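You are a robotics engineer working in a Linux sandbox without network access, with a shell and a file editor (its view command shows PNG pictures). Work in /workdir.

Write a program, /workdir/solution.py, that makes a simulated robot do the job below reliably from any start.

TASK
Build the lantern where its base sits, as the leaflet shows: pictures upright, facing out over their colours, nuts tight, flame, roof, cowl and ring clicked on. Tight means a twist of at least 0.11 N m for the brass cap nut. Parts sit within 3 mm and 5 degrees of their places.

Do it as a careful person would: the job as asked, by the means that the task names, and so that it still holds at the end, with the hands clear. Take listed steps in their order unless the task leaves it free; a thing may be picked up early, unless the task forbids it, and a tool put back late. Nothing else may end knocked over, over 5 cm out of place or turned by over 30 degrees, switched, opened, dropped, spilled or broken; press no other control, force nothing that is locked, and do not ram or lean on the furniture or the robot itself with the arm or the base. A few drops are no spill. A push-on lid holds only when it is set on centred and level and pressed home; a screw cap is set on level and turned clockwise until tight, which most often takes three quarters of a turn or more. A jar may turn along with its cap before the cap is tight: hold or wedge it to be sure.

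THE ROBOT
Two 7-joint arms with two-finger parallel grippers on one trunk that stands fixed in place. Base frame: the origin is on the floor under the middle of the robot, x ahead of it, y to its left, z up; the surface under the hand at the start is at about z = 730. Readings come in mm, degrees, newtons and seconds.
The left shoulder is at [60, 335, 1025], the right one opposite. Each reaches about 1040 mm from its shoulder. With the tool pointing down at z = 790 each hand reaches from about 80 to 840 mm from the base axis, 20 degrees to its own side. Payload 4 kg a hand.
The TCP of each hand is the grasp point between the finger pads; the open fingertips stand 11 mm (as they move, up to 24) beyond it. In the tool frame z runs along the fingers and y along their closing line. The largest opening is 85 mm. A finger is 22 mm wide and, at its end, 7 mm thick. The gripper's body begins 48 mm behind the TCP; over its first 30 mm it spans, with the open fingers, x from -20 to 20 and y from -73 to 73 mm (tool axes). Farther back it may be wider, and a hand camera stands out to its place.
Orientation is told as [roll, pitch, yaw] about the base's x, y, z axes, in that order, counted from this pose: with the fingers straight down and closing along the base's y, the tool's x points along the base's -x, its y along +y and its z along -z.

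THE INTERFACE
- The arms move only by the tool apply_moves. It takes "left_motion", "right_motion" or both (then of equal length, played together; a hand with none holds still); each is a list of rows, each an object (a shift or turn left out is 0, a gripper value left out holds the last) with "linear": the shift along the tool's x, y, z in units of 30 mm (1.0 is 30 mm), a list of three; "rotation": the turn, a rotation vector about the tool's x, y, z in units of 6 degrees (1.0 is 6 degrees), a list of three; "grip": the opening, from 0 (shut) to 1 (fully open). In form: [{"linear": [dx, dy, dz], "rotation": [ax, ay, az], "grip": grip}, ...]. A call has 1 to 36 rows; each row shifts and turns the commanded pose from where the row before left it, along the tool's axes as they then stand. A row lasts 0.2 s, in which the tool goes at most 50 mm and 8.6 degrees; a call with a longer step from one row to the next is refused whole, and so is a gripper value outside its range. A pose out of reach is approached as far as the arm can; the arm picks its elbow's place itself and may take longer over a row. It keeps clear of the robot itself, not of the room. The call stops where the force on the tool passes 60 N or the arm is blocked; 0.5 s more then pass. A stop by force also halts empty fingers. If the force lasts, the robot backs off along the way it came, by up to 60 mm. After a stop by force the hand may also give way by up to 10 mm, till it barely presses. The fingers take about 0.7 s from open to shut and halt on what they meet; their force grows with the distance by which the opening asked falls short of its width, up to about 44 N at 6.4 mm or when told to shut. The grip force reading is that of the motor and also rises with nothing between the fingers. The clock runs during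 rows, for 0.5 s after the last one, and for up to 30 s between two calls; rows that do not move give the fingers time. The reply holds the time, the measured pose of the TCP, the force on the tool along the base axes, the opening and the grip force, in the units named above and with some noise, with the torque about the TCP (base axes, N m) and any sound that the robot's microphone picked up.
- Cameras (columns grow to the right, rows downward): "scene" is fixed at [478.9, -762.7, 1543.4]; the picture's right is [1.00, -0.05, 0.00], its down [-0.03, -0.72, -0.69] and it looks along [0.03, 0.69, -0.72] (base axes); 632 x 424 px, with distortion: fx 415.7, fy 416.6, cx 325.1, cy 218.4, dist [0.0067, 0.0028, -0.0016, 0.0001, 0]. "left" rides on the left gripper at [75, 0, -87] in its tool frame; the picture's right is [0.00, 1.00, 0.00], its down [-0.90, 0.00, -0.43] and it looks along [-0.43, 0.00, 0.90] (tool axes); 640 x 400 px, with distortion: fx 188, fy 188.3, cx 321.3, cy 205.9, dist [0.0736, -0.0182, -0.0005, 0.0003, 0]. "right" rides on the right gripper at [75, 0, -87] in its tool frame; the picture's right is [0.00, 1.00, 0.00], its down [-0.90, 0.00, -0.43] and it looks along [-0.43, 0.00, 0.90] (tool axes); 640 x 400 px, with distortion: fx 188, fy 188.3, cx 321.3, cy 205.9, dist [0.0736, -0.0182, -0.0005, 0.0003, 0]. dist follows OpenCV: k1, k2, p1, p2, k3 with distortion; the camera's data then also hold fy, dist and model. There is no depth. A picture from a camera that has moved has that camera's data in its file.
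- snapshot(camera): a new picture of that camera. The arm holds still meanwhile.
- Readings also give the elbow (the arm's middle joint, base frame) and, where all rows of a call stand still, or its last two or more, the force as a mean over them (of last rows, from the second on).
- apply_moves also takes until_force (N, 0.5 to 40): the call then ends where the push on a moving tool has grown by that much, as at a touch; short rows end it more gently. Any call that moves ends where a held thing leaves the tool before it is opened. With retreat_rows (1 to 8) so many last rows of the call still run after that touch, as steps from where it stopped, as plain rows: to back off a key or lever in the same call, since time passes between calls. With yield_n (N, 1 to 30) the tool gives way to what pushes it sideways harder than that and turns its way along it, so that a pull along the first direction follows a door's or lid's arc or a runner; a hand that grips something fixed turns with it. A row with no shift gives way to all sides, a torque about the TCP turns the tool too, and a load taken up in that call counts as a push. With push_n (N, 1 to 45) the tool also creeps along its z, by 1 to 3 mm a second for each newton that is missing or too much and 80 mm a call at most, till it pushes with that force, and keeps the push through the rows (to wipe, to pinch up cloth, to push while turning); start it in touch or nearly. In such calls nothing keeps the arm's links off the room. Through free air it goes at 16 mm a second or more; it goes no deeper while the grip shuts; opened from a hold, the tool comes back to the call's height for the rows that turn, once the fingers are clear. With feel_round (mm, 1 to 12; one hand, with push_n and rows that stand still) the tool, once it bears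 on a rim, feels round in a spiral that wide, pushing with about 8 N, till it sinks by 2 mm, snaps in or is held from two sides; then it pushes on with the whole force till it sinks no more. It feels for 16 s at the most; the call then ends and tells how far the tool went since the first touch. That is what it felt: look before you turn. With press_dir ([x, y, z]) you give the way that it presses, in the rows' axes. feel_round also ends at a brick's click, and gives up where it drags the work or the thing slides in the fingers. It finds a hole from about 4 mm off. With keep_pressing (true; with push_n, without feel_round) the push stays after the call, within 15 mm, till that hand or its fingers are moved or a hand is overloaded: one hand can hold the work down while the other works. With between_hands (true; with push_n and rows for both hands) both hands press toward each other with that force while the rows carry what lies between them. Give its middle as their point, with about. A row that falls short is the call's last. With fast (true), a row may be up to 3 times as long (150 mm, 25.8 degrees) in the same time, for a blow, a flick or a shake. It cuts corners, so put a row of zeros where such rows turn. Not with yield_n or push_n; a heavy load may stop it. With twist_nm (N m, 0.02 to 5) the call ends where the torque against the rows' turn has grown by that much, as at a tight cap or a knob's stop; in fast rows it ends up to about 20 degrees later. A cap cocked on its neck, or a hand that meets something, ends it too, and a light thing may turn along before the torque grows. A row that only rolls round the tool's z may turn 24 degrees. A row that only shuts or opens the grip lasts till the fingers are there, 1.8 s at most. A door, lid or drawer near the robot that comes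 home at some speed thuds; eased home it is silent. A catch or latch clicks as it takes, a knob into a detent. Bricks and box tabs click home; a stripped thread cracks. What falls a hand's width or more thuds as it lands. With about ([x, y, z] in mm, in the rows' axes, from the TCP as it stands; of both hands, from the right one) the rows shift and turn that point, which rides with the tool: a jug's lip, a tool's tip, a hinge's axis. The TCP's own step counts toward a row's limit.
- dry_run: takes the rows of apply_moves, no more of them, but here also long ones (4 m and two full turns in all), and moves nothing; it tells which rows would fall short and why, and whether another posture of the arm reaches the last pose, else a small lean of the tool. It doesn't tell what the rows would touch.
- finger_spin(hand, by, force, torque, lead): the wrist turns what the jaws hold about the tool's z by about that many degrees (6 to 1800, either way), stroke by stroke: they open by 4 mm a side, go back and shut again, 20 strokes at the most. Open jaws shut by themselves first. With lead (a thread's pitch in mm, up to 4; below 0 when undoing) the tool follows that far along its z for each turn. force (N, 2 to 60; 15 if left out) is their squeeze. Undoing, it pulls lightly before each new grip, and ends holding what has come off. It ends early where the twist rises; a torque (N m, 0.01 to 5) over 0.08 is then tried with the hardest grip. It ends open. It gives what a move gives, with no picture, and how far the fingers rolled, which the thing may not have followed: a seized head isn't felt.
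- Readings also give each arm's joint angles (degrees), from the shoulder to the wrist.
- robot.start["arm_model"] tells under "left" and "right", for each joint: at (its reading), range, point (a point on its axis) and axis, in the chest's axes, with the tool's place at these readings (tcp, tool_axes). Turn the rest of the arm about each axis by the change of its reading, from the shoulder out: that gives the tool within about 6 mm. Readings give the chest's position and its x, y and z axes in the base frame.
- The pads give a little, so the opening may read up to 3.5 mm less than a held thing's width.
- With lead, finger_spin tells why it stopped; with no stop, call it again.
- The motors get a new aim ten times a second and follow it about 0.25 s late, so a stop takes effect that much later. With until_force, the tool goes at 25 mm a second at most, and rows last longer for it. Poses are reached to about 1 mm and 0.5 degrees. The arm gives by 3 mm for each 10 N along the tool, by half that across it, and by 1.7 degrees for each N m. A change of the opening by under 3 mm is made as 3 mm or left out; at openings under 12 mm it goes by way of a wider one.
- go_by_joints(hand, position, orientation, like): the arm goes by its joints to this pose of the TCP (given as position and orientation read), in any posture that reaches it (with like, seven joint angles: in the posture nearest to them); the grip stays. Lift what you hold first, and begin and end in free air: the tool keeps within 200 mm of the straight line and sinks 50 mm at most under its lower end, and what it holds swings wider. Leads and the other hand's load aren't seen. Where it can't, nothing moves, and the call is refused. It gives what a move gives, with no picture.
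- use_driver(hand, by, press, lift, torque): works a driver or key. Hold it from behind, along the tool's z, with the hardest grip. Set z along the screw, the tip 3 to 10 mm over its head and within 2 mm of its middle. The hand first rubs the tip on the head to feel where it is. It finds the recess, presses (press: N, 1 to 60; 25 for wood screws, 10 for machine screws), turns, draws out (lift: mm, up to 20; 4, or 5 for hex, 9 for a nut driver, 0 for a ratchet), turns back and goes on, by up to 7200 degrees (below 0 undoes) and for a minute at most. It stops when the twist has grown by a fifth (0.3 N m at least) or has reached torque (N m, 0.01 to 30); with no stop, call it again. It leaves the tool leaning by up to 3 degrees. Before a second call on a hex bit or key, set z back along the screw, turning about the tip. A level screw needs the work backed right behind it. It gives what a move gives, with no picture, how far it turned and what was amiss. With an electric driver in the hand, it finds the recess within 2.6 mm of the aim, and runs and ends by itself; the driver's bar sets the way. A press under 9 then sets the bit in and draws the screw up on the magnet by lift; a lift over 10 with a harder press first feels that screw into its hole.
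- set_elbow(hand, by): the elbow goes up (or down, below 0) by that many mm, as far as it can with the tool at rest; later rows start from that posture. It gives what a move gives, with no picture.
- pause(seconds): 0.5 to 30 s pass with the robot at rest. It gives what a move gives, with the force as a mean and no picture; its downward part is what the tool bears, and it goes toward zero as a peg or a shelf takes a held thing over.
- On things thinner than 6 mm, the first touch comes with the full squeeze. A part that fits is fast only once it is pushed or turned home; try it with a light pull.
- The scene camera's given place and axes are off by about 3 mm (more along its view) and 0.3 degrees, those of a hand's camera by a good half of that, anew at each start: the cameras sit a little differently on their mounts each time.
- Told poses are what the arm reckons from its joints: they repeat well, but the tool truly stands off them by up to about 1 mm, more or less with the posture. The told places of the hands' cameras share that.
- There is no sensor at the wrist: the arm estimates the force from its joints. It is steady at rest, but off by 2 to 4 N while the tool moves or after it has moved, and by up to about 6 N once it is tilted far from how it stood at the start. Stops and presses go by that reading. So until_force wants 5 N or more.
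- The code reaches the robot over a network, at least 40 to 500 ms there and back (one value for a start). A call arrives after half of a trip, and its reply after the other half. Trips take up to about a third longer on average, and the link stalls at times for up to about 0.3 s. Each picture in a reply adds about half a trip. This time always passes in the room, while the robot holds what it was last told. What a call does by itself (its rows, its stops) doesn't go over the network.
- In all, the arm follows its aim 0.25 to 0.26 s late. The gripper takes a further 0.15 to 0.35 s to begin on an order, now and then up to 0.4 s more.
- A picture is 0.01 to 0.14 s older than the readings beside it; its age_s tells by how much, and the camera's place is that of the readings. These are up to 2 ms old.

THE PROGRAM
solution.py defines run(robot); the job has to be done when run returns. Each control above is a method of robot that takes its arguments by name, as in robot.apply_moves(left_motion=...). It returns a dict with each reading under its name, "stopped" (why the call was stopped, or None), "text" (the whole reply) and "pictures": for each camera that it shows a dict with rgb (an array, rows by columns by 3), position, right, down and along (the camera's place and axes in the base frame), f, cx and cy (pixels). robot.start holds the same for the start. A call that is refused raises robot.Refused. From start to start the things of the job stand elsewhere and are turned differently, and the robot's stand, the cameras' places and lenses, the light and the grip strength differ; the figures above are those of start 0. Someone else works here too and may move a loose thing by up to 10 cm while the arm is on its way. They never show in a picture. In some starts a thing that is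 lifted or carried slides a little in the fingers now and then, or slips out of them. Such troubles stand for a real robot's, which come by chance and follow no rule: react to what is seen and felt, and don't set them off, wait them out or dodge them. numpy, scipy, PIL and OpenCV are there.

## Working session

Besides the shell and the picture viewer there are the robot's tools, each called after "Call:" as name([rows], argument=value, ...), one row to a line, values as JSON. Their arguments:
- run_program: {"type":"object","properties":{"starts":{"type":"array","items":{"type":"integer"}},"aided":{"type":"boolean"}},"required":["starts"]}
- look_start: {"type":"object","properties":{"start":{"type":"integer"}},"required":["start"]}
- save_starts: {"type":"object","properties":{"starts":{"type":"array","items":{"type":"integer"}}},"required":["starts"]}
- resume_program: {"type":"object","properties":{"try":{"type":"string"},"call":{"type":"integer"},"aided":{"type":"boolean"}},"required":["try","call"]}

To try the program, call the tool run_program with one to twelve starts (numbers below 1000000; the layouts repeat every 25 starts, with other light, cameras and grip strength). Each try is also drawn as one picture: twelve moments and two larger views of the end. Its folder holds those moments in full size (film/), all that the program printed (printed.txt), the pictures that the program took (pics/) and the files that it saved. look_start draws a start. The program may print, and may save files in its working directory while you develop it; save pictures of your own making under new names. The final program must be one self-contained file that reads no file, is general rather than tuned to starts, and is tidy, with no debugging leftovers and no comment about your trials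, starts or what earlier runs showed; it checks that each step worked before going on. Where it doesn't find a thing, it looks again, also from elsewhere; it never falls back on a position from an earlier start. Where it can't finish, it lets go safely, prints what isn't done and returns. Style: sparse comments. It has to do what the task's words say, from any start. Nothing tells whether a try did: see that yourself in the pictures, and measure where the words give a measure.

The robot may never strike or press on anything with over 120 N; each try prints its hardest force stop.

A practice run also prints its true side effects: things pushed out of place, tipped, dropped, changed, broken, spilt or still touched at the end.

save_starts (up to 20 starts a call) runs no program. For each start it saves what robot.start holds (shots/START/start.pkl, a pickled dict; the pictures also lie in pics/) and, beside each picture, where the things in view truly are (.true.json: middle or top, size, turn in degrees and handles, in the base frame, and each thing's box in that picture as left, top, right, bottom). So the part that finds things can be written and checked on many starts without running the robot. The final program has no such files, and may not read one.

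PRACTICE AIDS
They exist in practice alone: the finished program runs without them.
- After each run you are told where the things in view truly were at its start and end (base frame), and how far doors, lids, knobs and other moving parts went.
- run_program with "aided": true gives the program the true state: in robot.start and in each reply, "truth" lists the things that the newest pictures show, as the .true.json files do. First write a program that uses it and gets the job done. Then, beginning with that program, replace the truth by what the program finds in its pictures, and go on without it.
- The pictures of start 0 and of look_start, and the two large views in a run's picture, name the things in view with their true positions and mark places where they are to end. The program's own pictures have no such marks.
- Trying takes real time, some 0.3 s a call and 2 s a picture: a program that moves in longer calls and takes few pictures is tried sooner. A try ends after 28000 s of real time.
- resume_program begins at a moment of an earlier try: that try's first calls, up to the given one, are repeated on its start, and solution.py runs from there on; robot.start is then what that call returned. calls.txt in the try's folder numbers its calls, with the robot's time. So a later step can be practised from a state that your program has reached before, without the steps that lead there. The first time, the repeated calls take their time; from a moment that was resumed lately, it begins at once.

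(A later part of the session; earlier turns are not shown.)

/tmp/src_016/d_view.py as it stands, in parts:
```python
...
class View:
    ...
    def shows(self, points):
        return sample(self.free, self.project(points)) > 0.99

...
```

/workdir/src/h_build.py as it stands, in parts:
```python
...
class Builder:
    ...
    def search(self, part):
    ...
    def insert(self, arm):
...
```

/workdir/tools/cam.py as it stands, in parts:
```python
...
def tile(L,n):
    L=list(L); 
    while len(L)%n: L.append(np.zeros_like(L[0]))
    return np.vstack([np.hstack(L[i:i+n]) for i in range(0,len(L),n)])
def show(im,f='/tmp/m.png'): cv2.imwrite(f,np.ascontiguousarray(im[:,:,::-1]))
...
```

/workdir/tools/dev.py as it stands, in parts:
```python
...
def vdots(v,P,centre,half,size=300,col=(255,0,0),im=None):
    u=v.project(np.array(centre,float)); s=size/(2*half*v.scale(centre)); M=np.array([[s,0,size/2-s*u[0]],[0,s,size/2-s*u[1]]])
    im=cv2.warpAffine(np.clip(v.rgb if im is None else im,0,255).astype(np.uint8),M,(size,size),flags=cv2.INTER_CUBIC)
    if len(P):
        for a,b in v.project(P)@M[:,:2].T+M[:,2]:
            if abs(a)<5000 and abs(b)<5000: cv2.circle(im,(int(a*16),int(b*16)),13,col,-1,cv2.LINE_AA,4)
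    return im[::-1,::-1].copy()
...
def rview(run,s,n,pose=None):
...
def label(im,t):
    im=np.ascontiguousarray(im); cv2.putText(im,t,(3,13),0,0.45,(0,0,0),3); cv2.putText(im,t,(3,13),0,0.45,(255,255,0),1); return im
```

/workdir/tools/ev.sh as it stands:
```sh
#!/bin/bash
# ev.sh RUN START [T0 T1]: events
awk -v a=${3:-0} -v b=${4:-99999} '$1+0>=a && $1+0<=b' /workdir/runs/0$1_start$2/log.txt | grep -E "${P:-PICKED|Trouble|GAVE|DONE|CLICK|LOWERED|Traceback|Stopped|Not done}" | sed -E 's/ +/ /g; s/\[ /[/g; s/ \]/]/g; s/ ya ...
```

```bash
cd /workdir; for s in 201 203 205 207 209 211; do echo "== $s"; C=125 P="DROPPED|Trouble|GAVE|LOCATED|PICKED|DONE|MOVED" tools/ev.sh 17 $s | sed 's/\.0\b//g' | grep -v "PICKED post [a-z]* cost [0-2]\.[0-9] open 38 lean \(9->9\|18->18\|27->27\|0->0\)"; done | cut -c1-125 | head -150
```

```text
== 201
 159.1 MOVED grooved post [760, 29, 847] [795, 112, 749] 90 install/insert/move
 161.2 DROPPED post row 0 [756.7 29.8 1009.8] T [-4.8 57.3 -149.7] tilt 0/6.2
 161.2 Trouble: the post slipped out.
 206 LOCATED post [795.5 112. 749.] cpu 17 T [-0.5 -0. -0.] tilt 90/89.6
 206 Trouble: the post cannot be reached.
 231.3 LOCATED post [795.4 112.1 749.1] cpu 6 T [-0.4 -0.1 -0.1] tilt 90/89.7
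 231.3 Trouble: the post cannot be reached.
 231.3 GAVE UP post the post could not be fitted
 260.9 MOVED grooved post [759, 90, 847] [824, 19, 751] 93 install/insert/move
 262.5 MOVED grooved post [824, 19, 751] [823, 17, 740] 90 install/insert/move
 262.5 DROPPED post row 0 [756. 90. 1009.6] T [0.9 59.2 -150.7] tilt 0/0.3
 262.5 Trouble: the post slipped out.
 323.5 LOCATED post [823.3 17.1 740.9] cpu 15 T [-0.3 -0.1 -0.9] tilt 90/90
 323.5 Trouble: the post cannot be reached.
 360.4 LOCATED post [823.2 17.7 741.3] cpu 4 T [-0.2 -0.7 -1.3] tilt 90/90
 360.4 Trouble: the post cannot be reached.
 360.4 GAVE UP post the post could not be fitted
 386.3 PICKED post left cost 1.8 open 38 lean 36->36 T [0.4 -1.5 -0.] tilt 0/0.2
 388.3 MOVED grooved post [760, 149, 847] [799, 78, 776] 94 install/insert/move
 389.9 MOVED grooved post [799, 78, 776] [795, 82, 769] 90 install/insert/move
 389.9 DROPPED post row 1 [758.9 154.2 1044.7] T [-2.2 60.5 -186.7] tilt 0/3.5
 389.9 Trouble: the post slipped out.
 566.1 LOCATED post [796.3 78.1 750.8] cpu 82 T [-1.3 3.9 18.2] tilt 90/89.8
 566.1 Trouble: the post cannot be reached.
 903.6 Trouble: the post cannot be made out.
 903.6 GAVE UP post the post could not be fitted
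 945.5 MOVED grooved post [761, 210, 848] [703, 141, 790] 47 install/insert/move
 947.1 DROPPED post row 4 [725. 151.2 1046.5] T [-21.1 -11.9 -198.1] tilt 47/3.4
 947.1 Trouble: the post slipped out.
== 203
 146.6 MOVED grooved post [761, 130, 847] [746, 52, 802] 1 install/insert/move
 148 DROPPED post row 5 [731. 10. 1044.2] T [10.4 40.2 -185.3] tilt 0/0.3
 148 Trouble: the post slipped out.
 221 LOCATED post [745.7 51.3 802.2] cpu 62 T [0.3 0.7 -0.2] tilt 0/0.2
 254.3 PICKED post left cost 3 open 28 lean 36->36 T [0.2 -0.5 -0.1] tilt 0/0
 287.2 DONE post  T [-0.3 -0.7 0.4] tilt 0/0
 303.5 PICKED post left cost 1 open 38 lean 18->18 T [0.2 0.3 0.6] tilt 0/0.1
 305.9 MOVED grooved post [760, 190, 847] [760, 190, 802] 0 install/insert/move
 308.1 DROPPED post row 2 [749. 157.7 1046.] T [7.3 31.3 -185.2] tilt 0/0.2
 308.1 Trouble: the post slipped out.
 576.2 LOCATED post [760. 189.9 801.9] cpu 118 T [-0. 0.1 0.1] tilt 0/0.5
 593.9 PICKED post left cost 1 open 38 lean 27->27 T [1. 0.5 0.3] tilt 0/0.2
 634.6 DONE post  T [-0.5 -0.7 0.4] tilt 0/0
 654.6 MOVED grooved post [760, 250, 847] [687, 111, 802] 2 install/insert/move
 656 DROPPED post row 8 [682.4 86.1 1047.8] T [35.3 -59.2 -175.7] tilt 0/5.1
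 656 Trouble: the post slipped out.
 695.7 LOCATED post [687.4 109.3 801.9] cpu 16 T [-0.4 -0.3 0.1] tilt 0/0.3
 712.7 PICKED post left cost 1 open 38 lean 18->18 T [-0.1 -0.4 -0.2] tilt 0/0.3
 744.9 DONE post  T [0.7 -0.8 0.4] tilt 0/0
 764 MOVED grooved post [760, 310, 847] [779, 404, 744] 93 install/insert/move
 765.4 DROPPED post row 1 [758.1 310.2 1045.7] T [19.2 93.6 -243.8] tilt 93/0.4
 765.4 Trouble: the post slipped out.
 815.7 LOCATED post [777.5 405.1 744.9] cpu 27 T [1.5 -1.1 -0.9] tilt 93/87.2
 843 PICKED post left cost 1.9 open 38 lean 42->45 T [0.9 1.4 -3.3] tilt 90/87.3
 881.2 LOCATED post [531.2 -30.8 802.1] cpu 6 T [-0.2 -0.2 -0.1] tilt 180/0.2
 950.1 DONE post  T [0.5 0.2 0.4] tilt 180/0
== 205
 143 MOVED grooved post [760, 180, 848] [760, 179, 802] 0 install/insert/move
 145.2 DROPPED post row 2 [748.7 150. 1046.1] T [7. 28.6 -185.2] tilt 0/0.1
 145.2 Trouble: the post slipped out.
 187.7 LOCATED post [759.6 179.4 801.7] cpu 16 T [0.4 -0.4 0.3] tilt 0/0.1
 232 DONE post  T [1.4 0.2 0.8] tilt 0/0
 249.5 MOVED grooved post [760, 240, 848] [742, 194, 802] 3 install/insert/move
 250.8 MOVED grooved post [742, 194, 802] [746, 193, 802] 1 install/insert/move
 250.8 DROPPED post row 4 [730.3 143.9 1045.7] T [12.7 48.9 -186.] tilt 1/0.3
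 250.8 Trouble: the post slipped out.
 295.6 LOCATED post [744.9 193.4 802.2] cpu 9 T [0.1 -0.4 -0.2] tilt 0/0.3
 343.7 DONE post  T [1.3 0.2 0.8] tilt 0/0
 363.4 MOVED grooved post [760, 299, 847] [691, 166, 802] 0 install/insert/move
 364.7 DROPPED post row 8 [681.6 135.4 1045.5] T [36.6 -58.1 -173.7] tilt 0/5.6
 364.7 Trouble: the post slipped out.
 404.2 LOCATED post [690.6 166.8 802.4] cpu 8 T [0.4 0.2 -0.4] tilt 0/0.1
 453.7 DONE post  T [1.4 -0.9 0.8] tilt 0/0
 475.9 MOVED grooved post [760, 360, 847] [692, 183, 749] 90 install/insert/move
 477.1 DROPPED post row 4 [709.9 275.2 1046.4] T [-19.4 -92.3 -238.7] tilt 90/0.2
 477.1 Trouble: the post slipped out.
 514.3 LOCATED post [691.1 184. 748.6] cpu 9 T [0.9 -1. 0.4] tilt 90/90
 534.3 PICKED post left cost 9 open 38 lean 0->0 T [0.6 0.9 1.1] tilt 90/89.9
 566 LOCATED post [526.9 -227.8 749.] cpu 5 T [0.1 -0.2 0.] tilt 90/89.9
 582.7 PICKED post right cost 2.3 open 38 lean 27->63 T [-0. -0.9 -0.3] tilt 90/90.1
 612.8 LOCATED post [515.1 85.1 801.7] cpu 5 T [0.9 0.9 0.3] tilt 180/0.3
 679.6 DONE post  T [1.3 -0.9 0.8] tilt 180/0
== 207
 168.3 PICKED post right cost 2 open 38 lean 27->27 T [0.5 -0. 0.8] tilt 1/0.2
 172.3 MOVED grooved post [760, 80, 847] [823, -63, 745] 94 install/insert/move
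 174.5 DROPPED post row 6 [723.5 -70.4 1044.2] T [93.4 6.5 -241.6] tilt 94/1.8
 174.5 Trouble: the post slipped out.
 254.2 LOCATED post [823. -64.3 746.7] cpu 27 T [0. 1.3 -1.7] tilt 94/88.1
 296 PICKED post left cost 3 open 38 lean 44->45 T [-0. 0.2 -1.5] tilt 94/88.1
 334.6 LOCATED post [516.5 -42.4 801.9] cpu 5 T [0.5 0.4 0.1] tilt 180/0.3
 394.7 DONE post  T [-0.2 -0.9 0.5] tilt 180/0
 426 MOVED grooved post [760, 140, 847] [817, 191, 740] 90 install/insert/move
 428.5 DROPPED post row 2 [746.6 107. 1045.5] T [9.6 92.6 -185.9] tilt 0/0.3
 428.5 Trouble: the post slipped out.
 481 LOCATED post [817.3 191.4 740.2] cpu 15 T [-0.3 -0.4 -0.2] tilt 90/89.8
 481 Trouble: the post cannot be reached.
 509.7 LOCATED post [817.4 191.4 739.9] cpu 5 T [-0.4 -0.4 0.1] tilt 90/89.7
 509.7 Trouble: the post cannot be reached.
 509.7 GAVE UP post the post could not be fitted
 538.8 MOVED grooved post [761, 200, 847] [699, 157, 799] 28 install/insert/move
 540.4 DROPPED post row 5 [718.5 118.6 1045.6] T [-18.6 36.8 -189.2] tilt 28/5.7
 540.4 Trouble: the post slipped out.
 743.1 Trouble: the post cannot be made out.
 984.9 Trouble: the post cannot be made out.
 984.9 GAVE UP post the post could not be fitted
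1027.4 MOVED grooved post [760, 260, 848] [845, 251, 756] 105 install/insert/move
1029.1 MOVED grooved post [845, 251, 756] [847, 273, 745] 95 install/insert/move
1029.1 DROPPED post row 0 [756.7 260.7 1009.8] T [-60.6 -103.8 -153.4] tilt 28/0
1029.1 Trouble: the post slipped out.
1088.4 LOCATED post [847.6 273.6 745.1] cpu 24 T [-0.6 -0.6 -0.1] tilt 95/85.5
== 209
 141.7 MOVED grooved post [760, 180, 847] [760, 180, 802] 0 install/insert/move
 143 DROPPED post row 0 [756.3 178.7 1009.7] T [-0.4 1.3 -150.9] tilt 0/0.3
 143 Trouble: the post slipped out.
 181.6 LOCATED post [760.7 179.6 803.1] cpu 22 T [-0.7 0.4 -1.1] tilt 0/1.4
 241.2 DONE post  T [-0.3 1.1 0.1] tilt 0/0
 257.8 MOVED grooved post [761, 239, 847] [749, 250, 825] 15 install/insert/move
 259 DROPPED post row 1 [757.8 240.2 1045.3] T [-11.6 10.9 -162.8] tilt 15/0.1
 259 Trouble: the post slipped out.
 806.4 Trouble: the post cannot be made out.
== 211
 180 MOVED grooved post [760, 130, 848] [829, 2, 768] 77 install/insert/move
 181.9 MOVED grooved post [829, 2, 768] [817, 32, 747] 96 install/insert/move
 181.9 DROPPED post row 6 [724.2 -19.4 1046.3] T [88.7 51.3 -242.1] tilt 96/0.3
 181.9 Trouble: the post slipped out.
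 247 LOCATED post [817.3 32.4 745.8] cpu 23 T [-0.3 -0.4 1.2] tilt 96/83.3
 277.3 PICKED post right cost 11.4 open 38 lean 29->36 T [0.8 -0.2 2.4] tilt 97/96.8
 292.8 MOVED grooved post [530, -303, 754] [530, -303, 749] 90 install/set_aside/put_down/release
 309.9 LOCATED post [529.8 -303. 748.9] cpu 2 T [0.2 -0. 0.1] tilt 90/89.9
 328.2 PICKED post right cost 2.5 open 38 lean 27->63 T [-0.3 0.2 -0.3] tilt 90/89.9
 369.9 LOCATED post [518.9 72.7 802.4] cpu 5 T [0.1 -0.7 -0.4] tilt 0/0.1
 396 PICKED post right cost 1 open 38 lean 18->18 T [0.1 -0.1 -0.7] tilt 0/0.2
 435.7 DONE post  T [-0.3 -1.1 0.6] tilt 0/0
 465 MOVED grooved post [760, 190, 848] [652, 98, 749] 90 install/insert/move
 466.8 DROPPED post row 6 [713.4 30.5 1047.5] T [-0.9 -111.5 -175.4] tilt 0/0.3
 466.8 Trouble: the post slipped out.
 518 LOCATED post [652.4 98.7 749.2] cpu 18 T [-0.4 -0.7 -0.2] tilt 90/90
 544.4 PICKED post left cost 4.9 open 28 lean 27->63 T [-0.9 0. -0.6] tilt 90/89.9
 585.1 LOCATED post [517.6 -182.6 801.8] cpu 5 T [-0.6 -0.4 0.2] tilt 0/0.2
 653.5 DONE post  T [-0.1 -1.1 0.6] tilt 0/0
 685.6 MOVED grooved post [760, 250, 847] [689, 172, 802] 19 install/insert/move
 687.2 DROPPED post row 6 [702.8 131.5 1044.9] T [-12.3 38.4 -184.4] tilt 19/5
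 687.2 Trouble: the post slipped out.
```

```bash
cd /workdir && grep -h -E "DROPPED|PANEL [a-z]" runs/017_start2{00,02,04,06,08,10}/log.txt | grep -v "fit\|held" | sed -E "s/.*DROPPED.*row ([0-9]).*/row \1/; s/.*PANEL ([a-z]+) panel (\[[0-9, ]*\]).*'centre': (\[[^]]*\]).*'yaw': ([-0-9.]*).*'tilt': ([0-9]*).*/\1 \2 \3 yaw \4 tilt \5/" | paste - - | cut -c1-140; cat > /tmp/a.py <<'E'
import sys,re; sys.path.insert(0,'/workdir/tools')
from dev import *
L=[]
for s in (200,202,204,206,208,210):
    for l in open(f'/workdir/runs/017_start{s}/log.txt'):
        m=re.search(r'PANEL (\w+ panel) \[([\d, ]*)\]',l)
        if m:
            best=None
            for n in eval('['+m[2]+']'):
                v=rview(17,s,n); t=[t for t in v.truth or [] if t['name']==m[1]]
                if t and v.shows(np.array([t[0]['centre']]))[0]: best=vdots(v,np.array([t[0]['centre']]),t[0]['centre'],120,230)
            L.append(label(best if best is not None else np.zeros((230,230,3),np.uint8),f'{s} {m[1][:4]}'))
show(tile(L,6))
E
python /tmp/a.py
```

```text
row 0	flower [42, 43, 44] [609.0, 74.0, 789.0] yaw -18.0 tilt 31
row 4	wave [46, 47, 48] [612.0, 254.0, 780.0] yaw -90.0 tilt 69
row 7	sun [50, 51, 52] [540.0, 142.0, 759.0] yaw -84.0 tilt 107
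row 6	leaf [54, 55, 56] [650.0, 131.0, 826.0] yaw -94.0 tilt 67
row 3	flower [48, 49, 50] [666.0, 212.0, 797.0] yaw -90.0 tilt 0
wave [52, 53, 54] [560.0, 329.0, 797.0] yaw -90.0 tilt 0	row 8
sun [56, 57, 58] [630.0, 75.0, 807.0] yaw -122.0 tilt 90	row 7
leaf [60, 61, 62] [594.0, 211.0, 755.0] yaw -91.0 tilt 75	row 1
flower [42, 43, 44] [728.0, 278.0, 771.0] yaw -37.0 tilt 84	row 5
wave [46, 47, 48] [652.0, 177.0, 760.0] yaw 131.0 tilt 90	row 5
sun [50, 51, 52] [599.0, 328.0, 754.0] yaw -1.0 tilt 90	row 2
leaf [54, 55, 56] [609.0, 345.0, 765.0] yaw -90.0 tilt 86	row 5
flower [42, 43, 44] [624.0, -12.0, 806.0] yaw -9.0 tilt 90	row 2
wave [46, 47, 48] [563.0, 278.0, 797.0] yaw -90.0 tilt 3	row 8
sun [50, 51, 52] [645.0, 44.0, 802.0] yaw 36.0 tilt 84	row 4
leaf [54, 55, 56] [651.0, 122.0, 760.0] yaw 63.0 tilt 89	row 6
flower [42, 43, 44] [605.0, 75.0, 792.0] yaw -53.0 tilt 25	row 4
wave [46, 47, 48] [628.0, 158.0, 769.0] yaw -145.0 tilt 93	row 0
sun [50, 51, 52] [539.0, 82.0, 765.0] yaw -130.0 tilt 76	row 3
leaf [54, 55, 56] [710.0, 395.0, 731.0] yaw 0.0 tilt 90	row 7
flower [42, 43, 44] [657.0, 84.0, 760.0] yaw -37.0 tilt 90	row 5
wave [46, 47, 48] [306.0, 230.0, 1.0] yaw 144.0 tilt 90	row 6
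sun [50, 51, 52] [649.0, 111.0, 763.0] yaw -120.0 tilt 90	row 4
leaf [54, 55, 56] [665.0, 276.0, 797.0] yaw -90.0 tilt 0	
```

View /tmp/m.png

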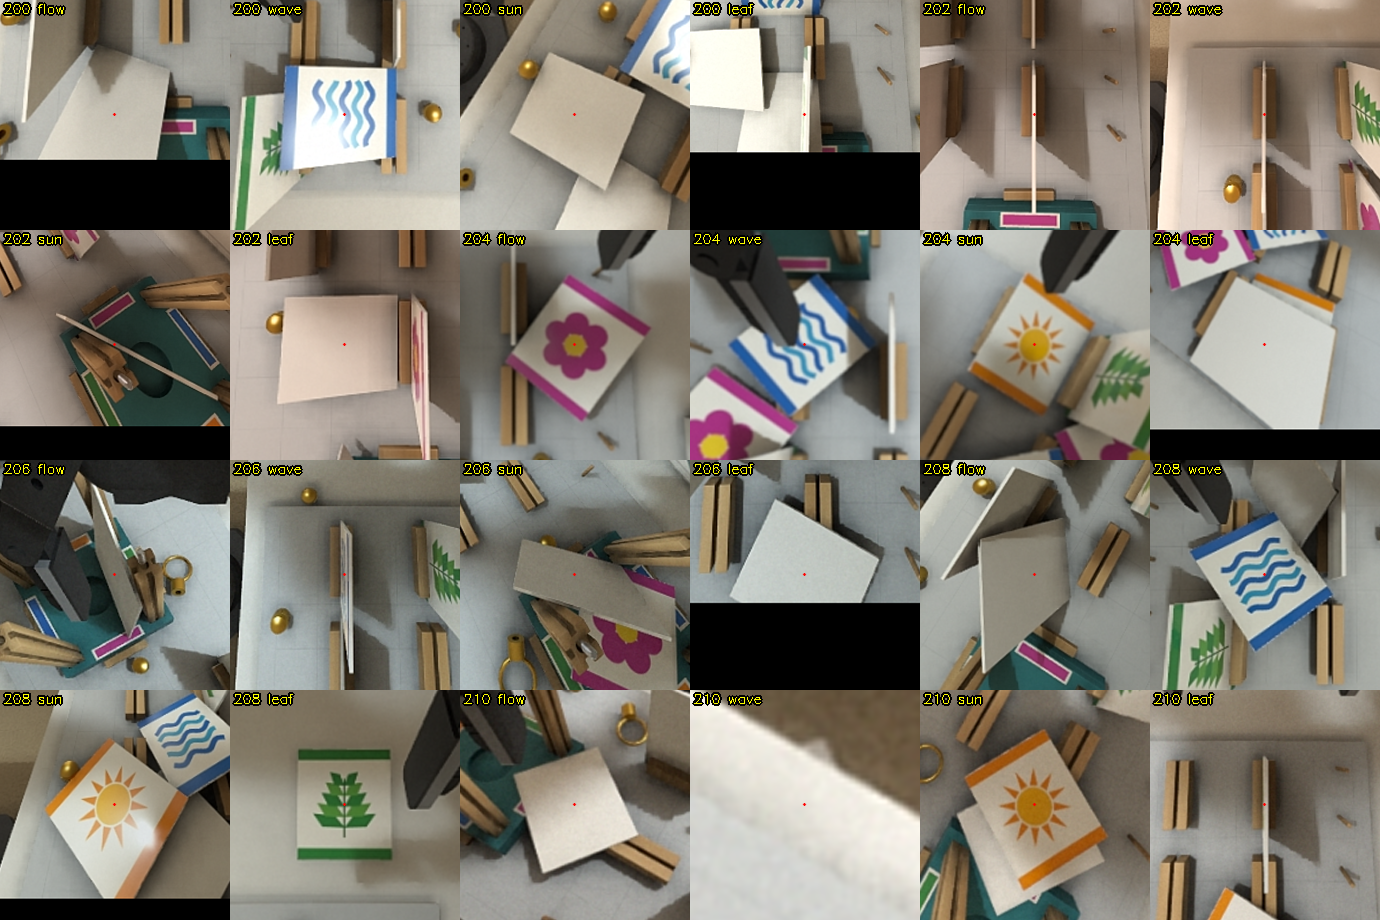

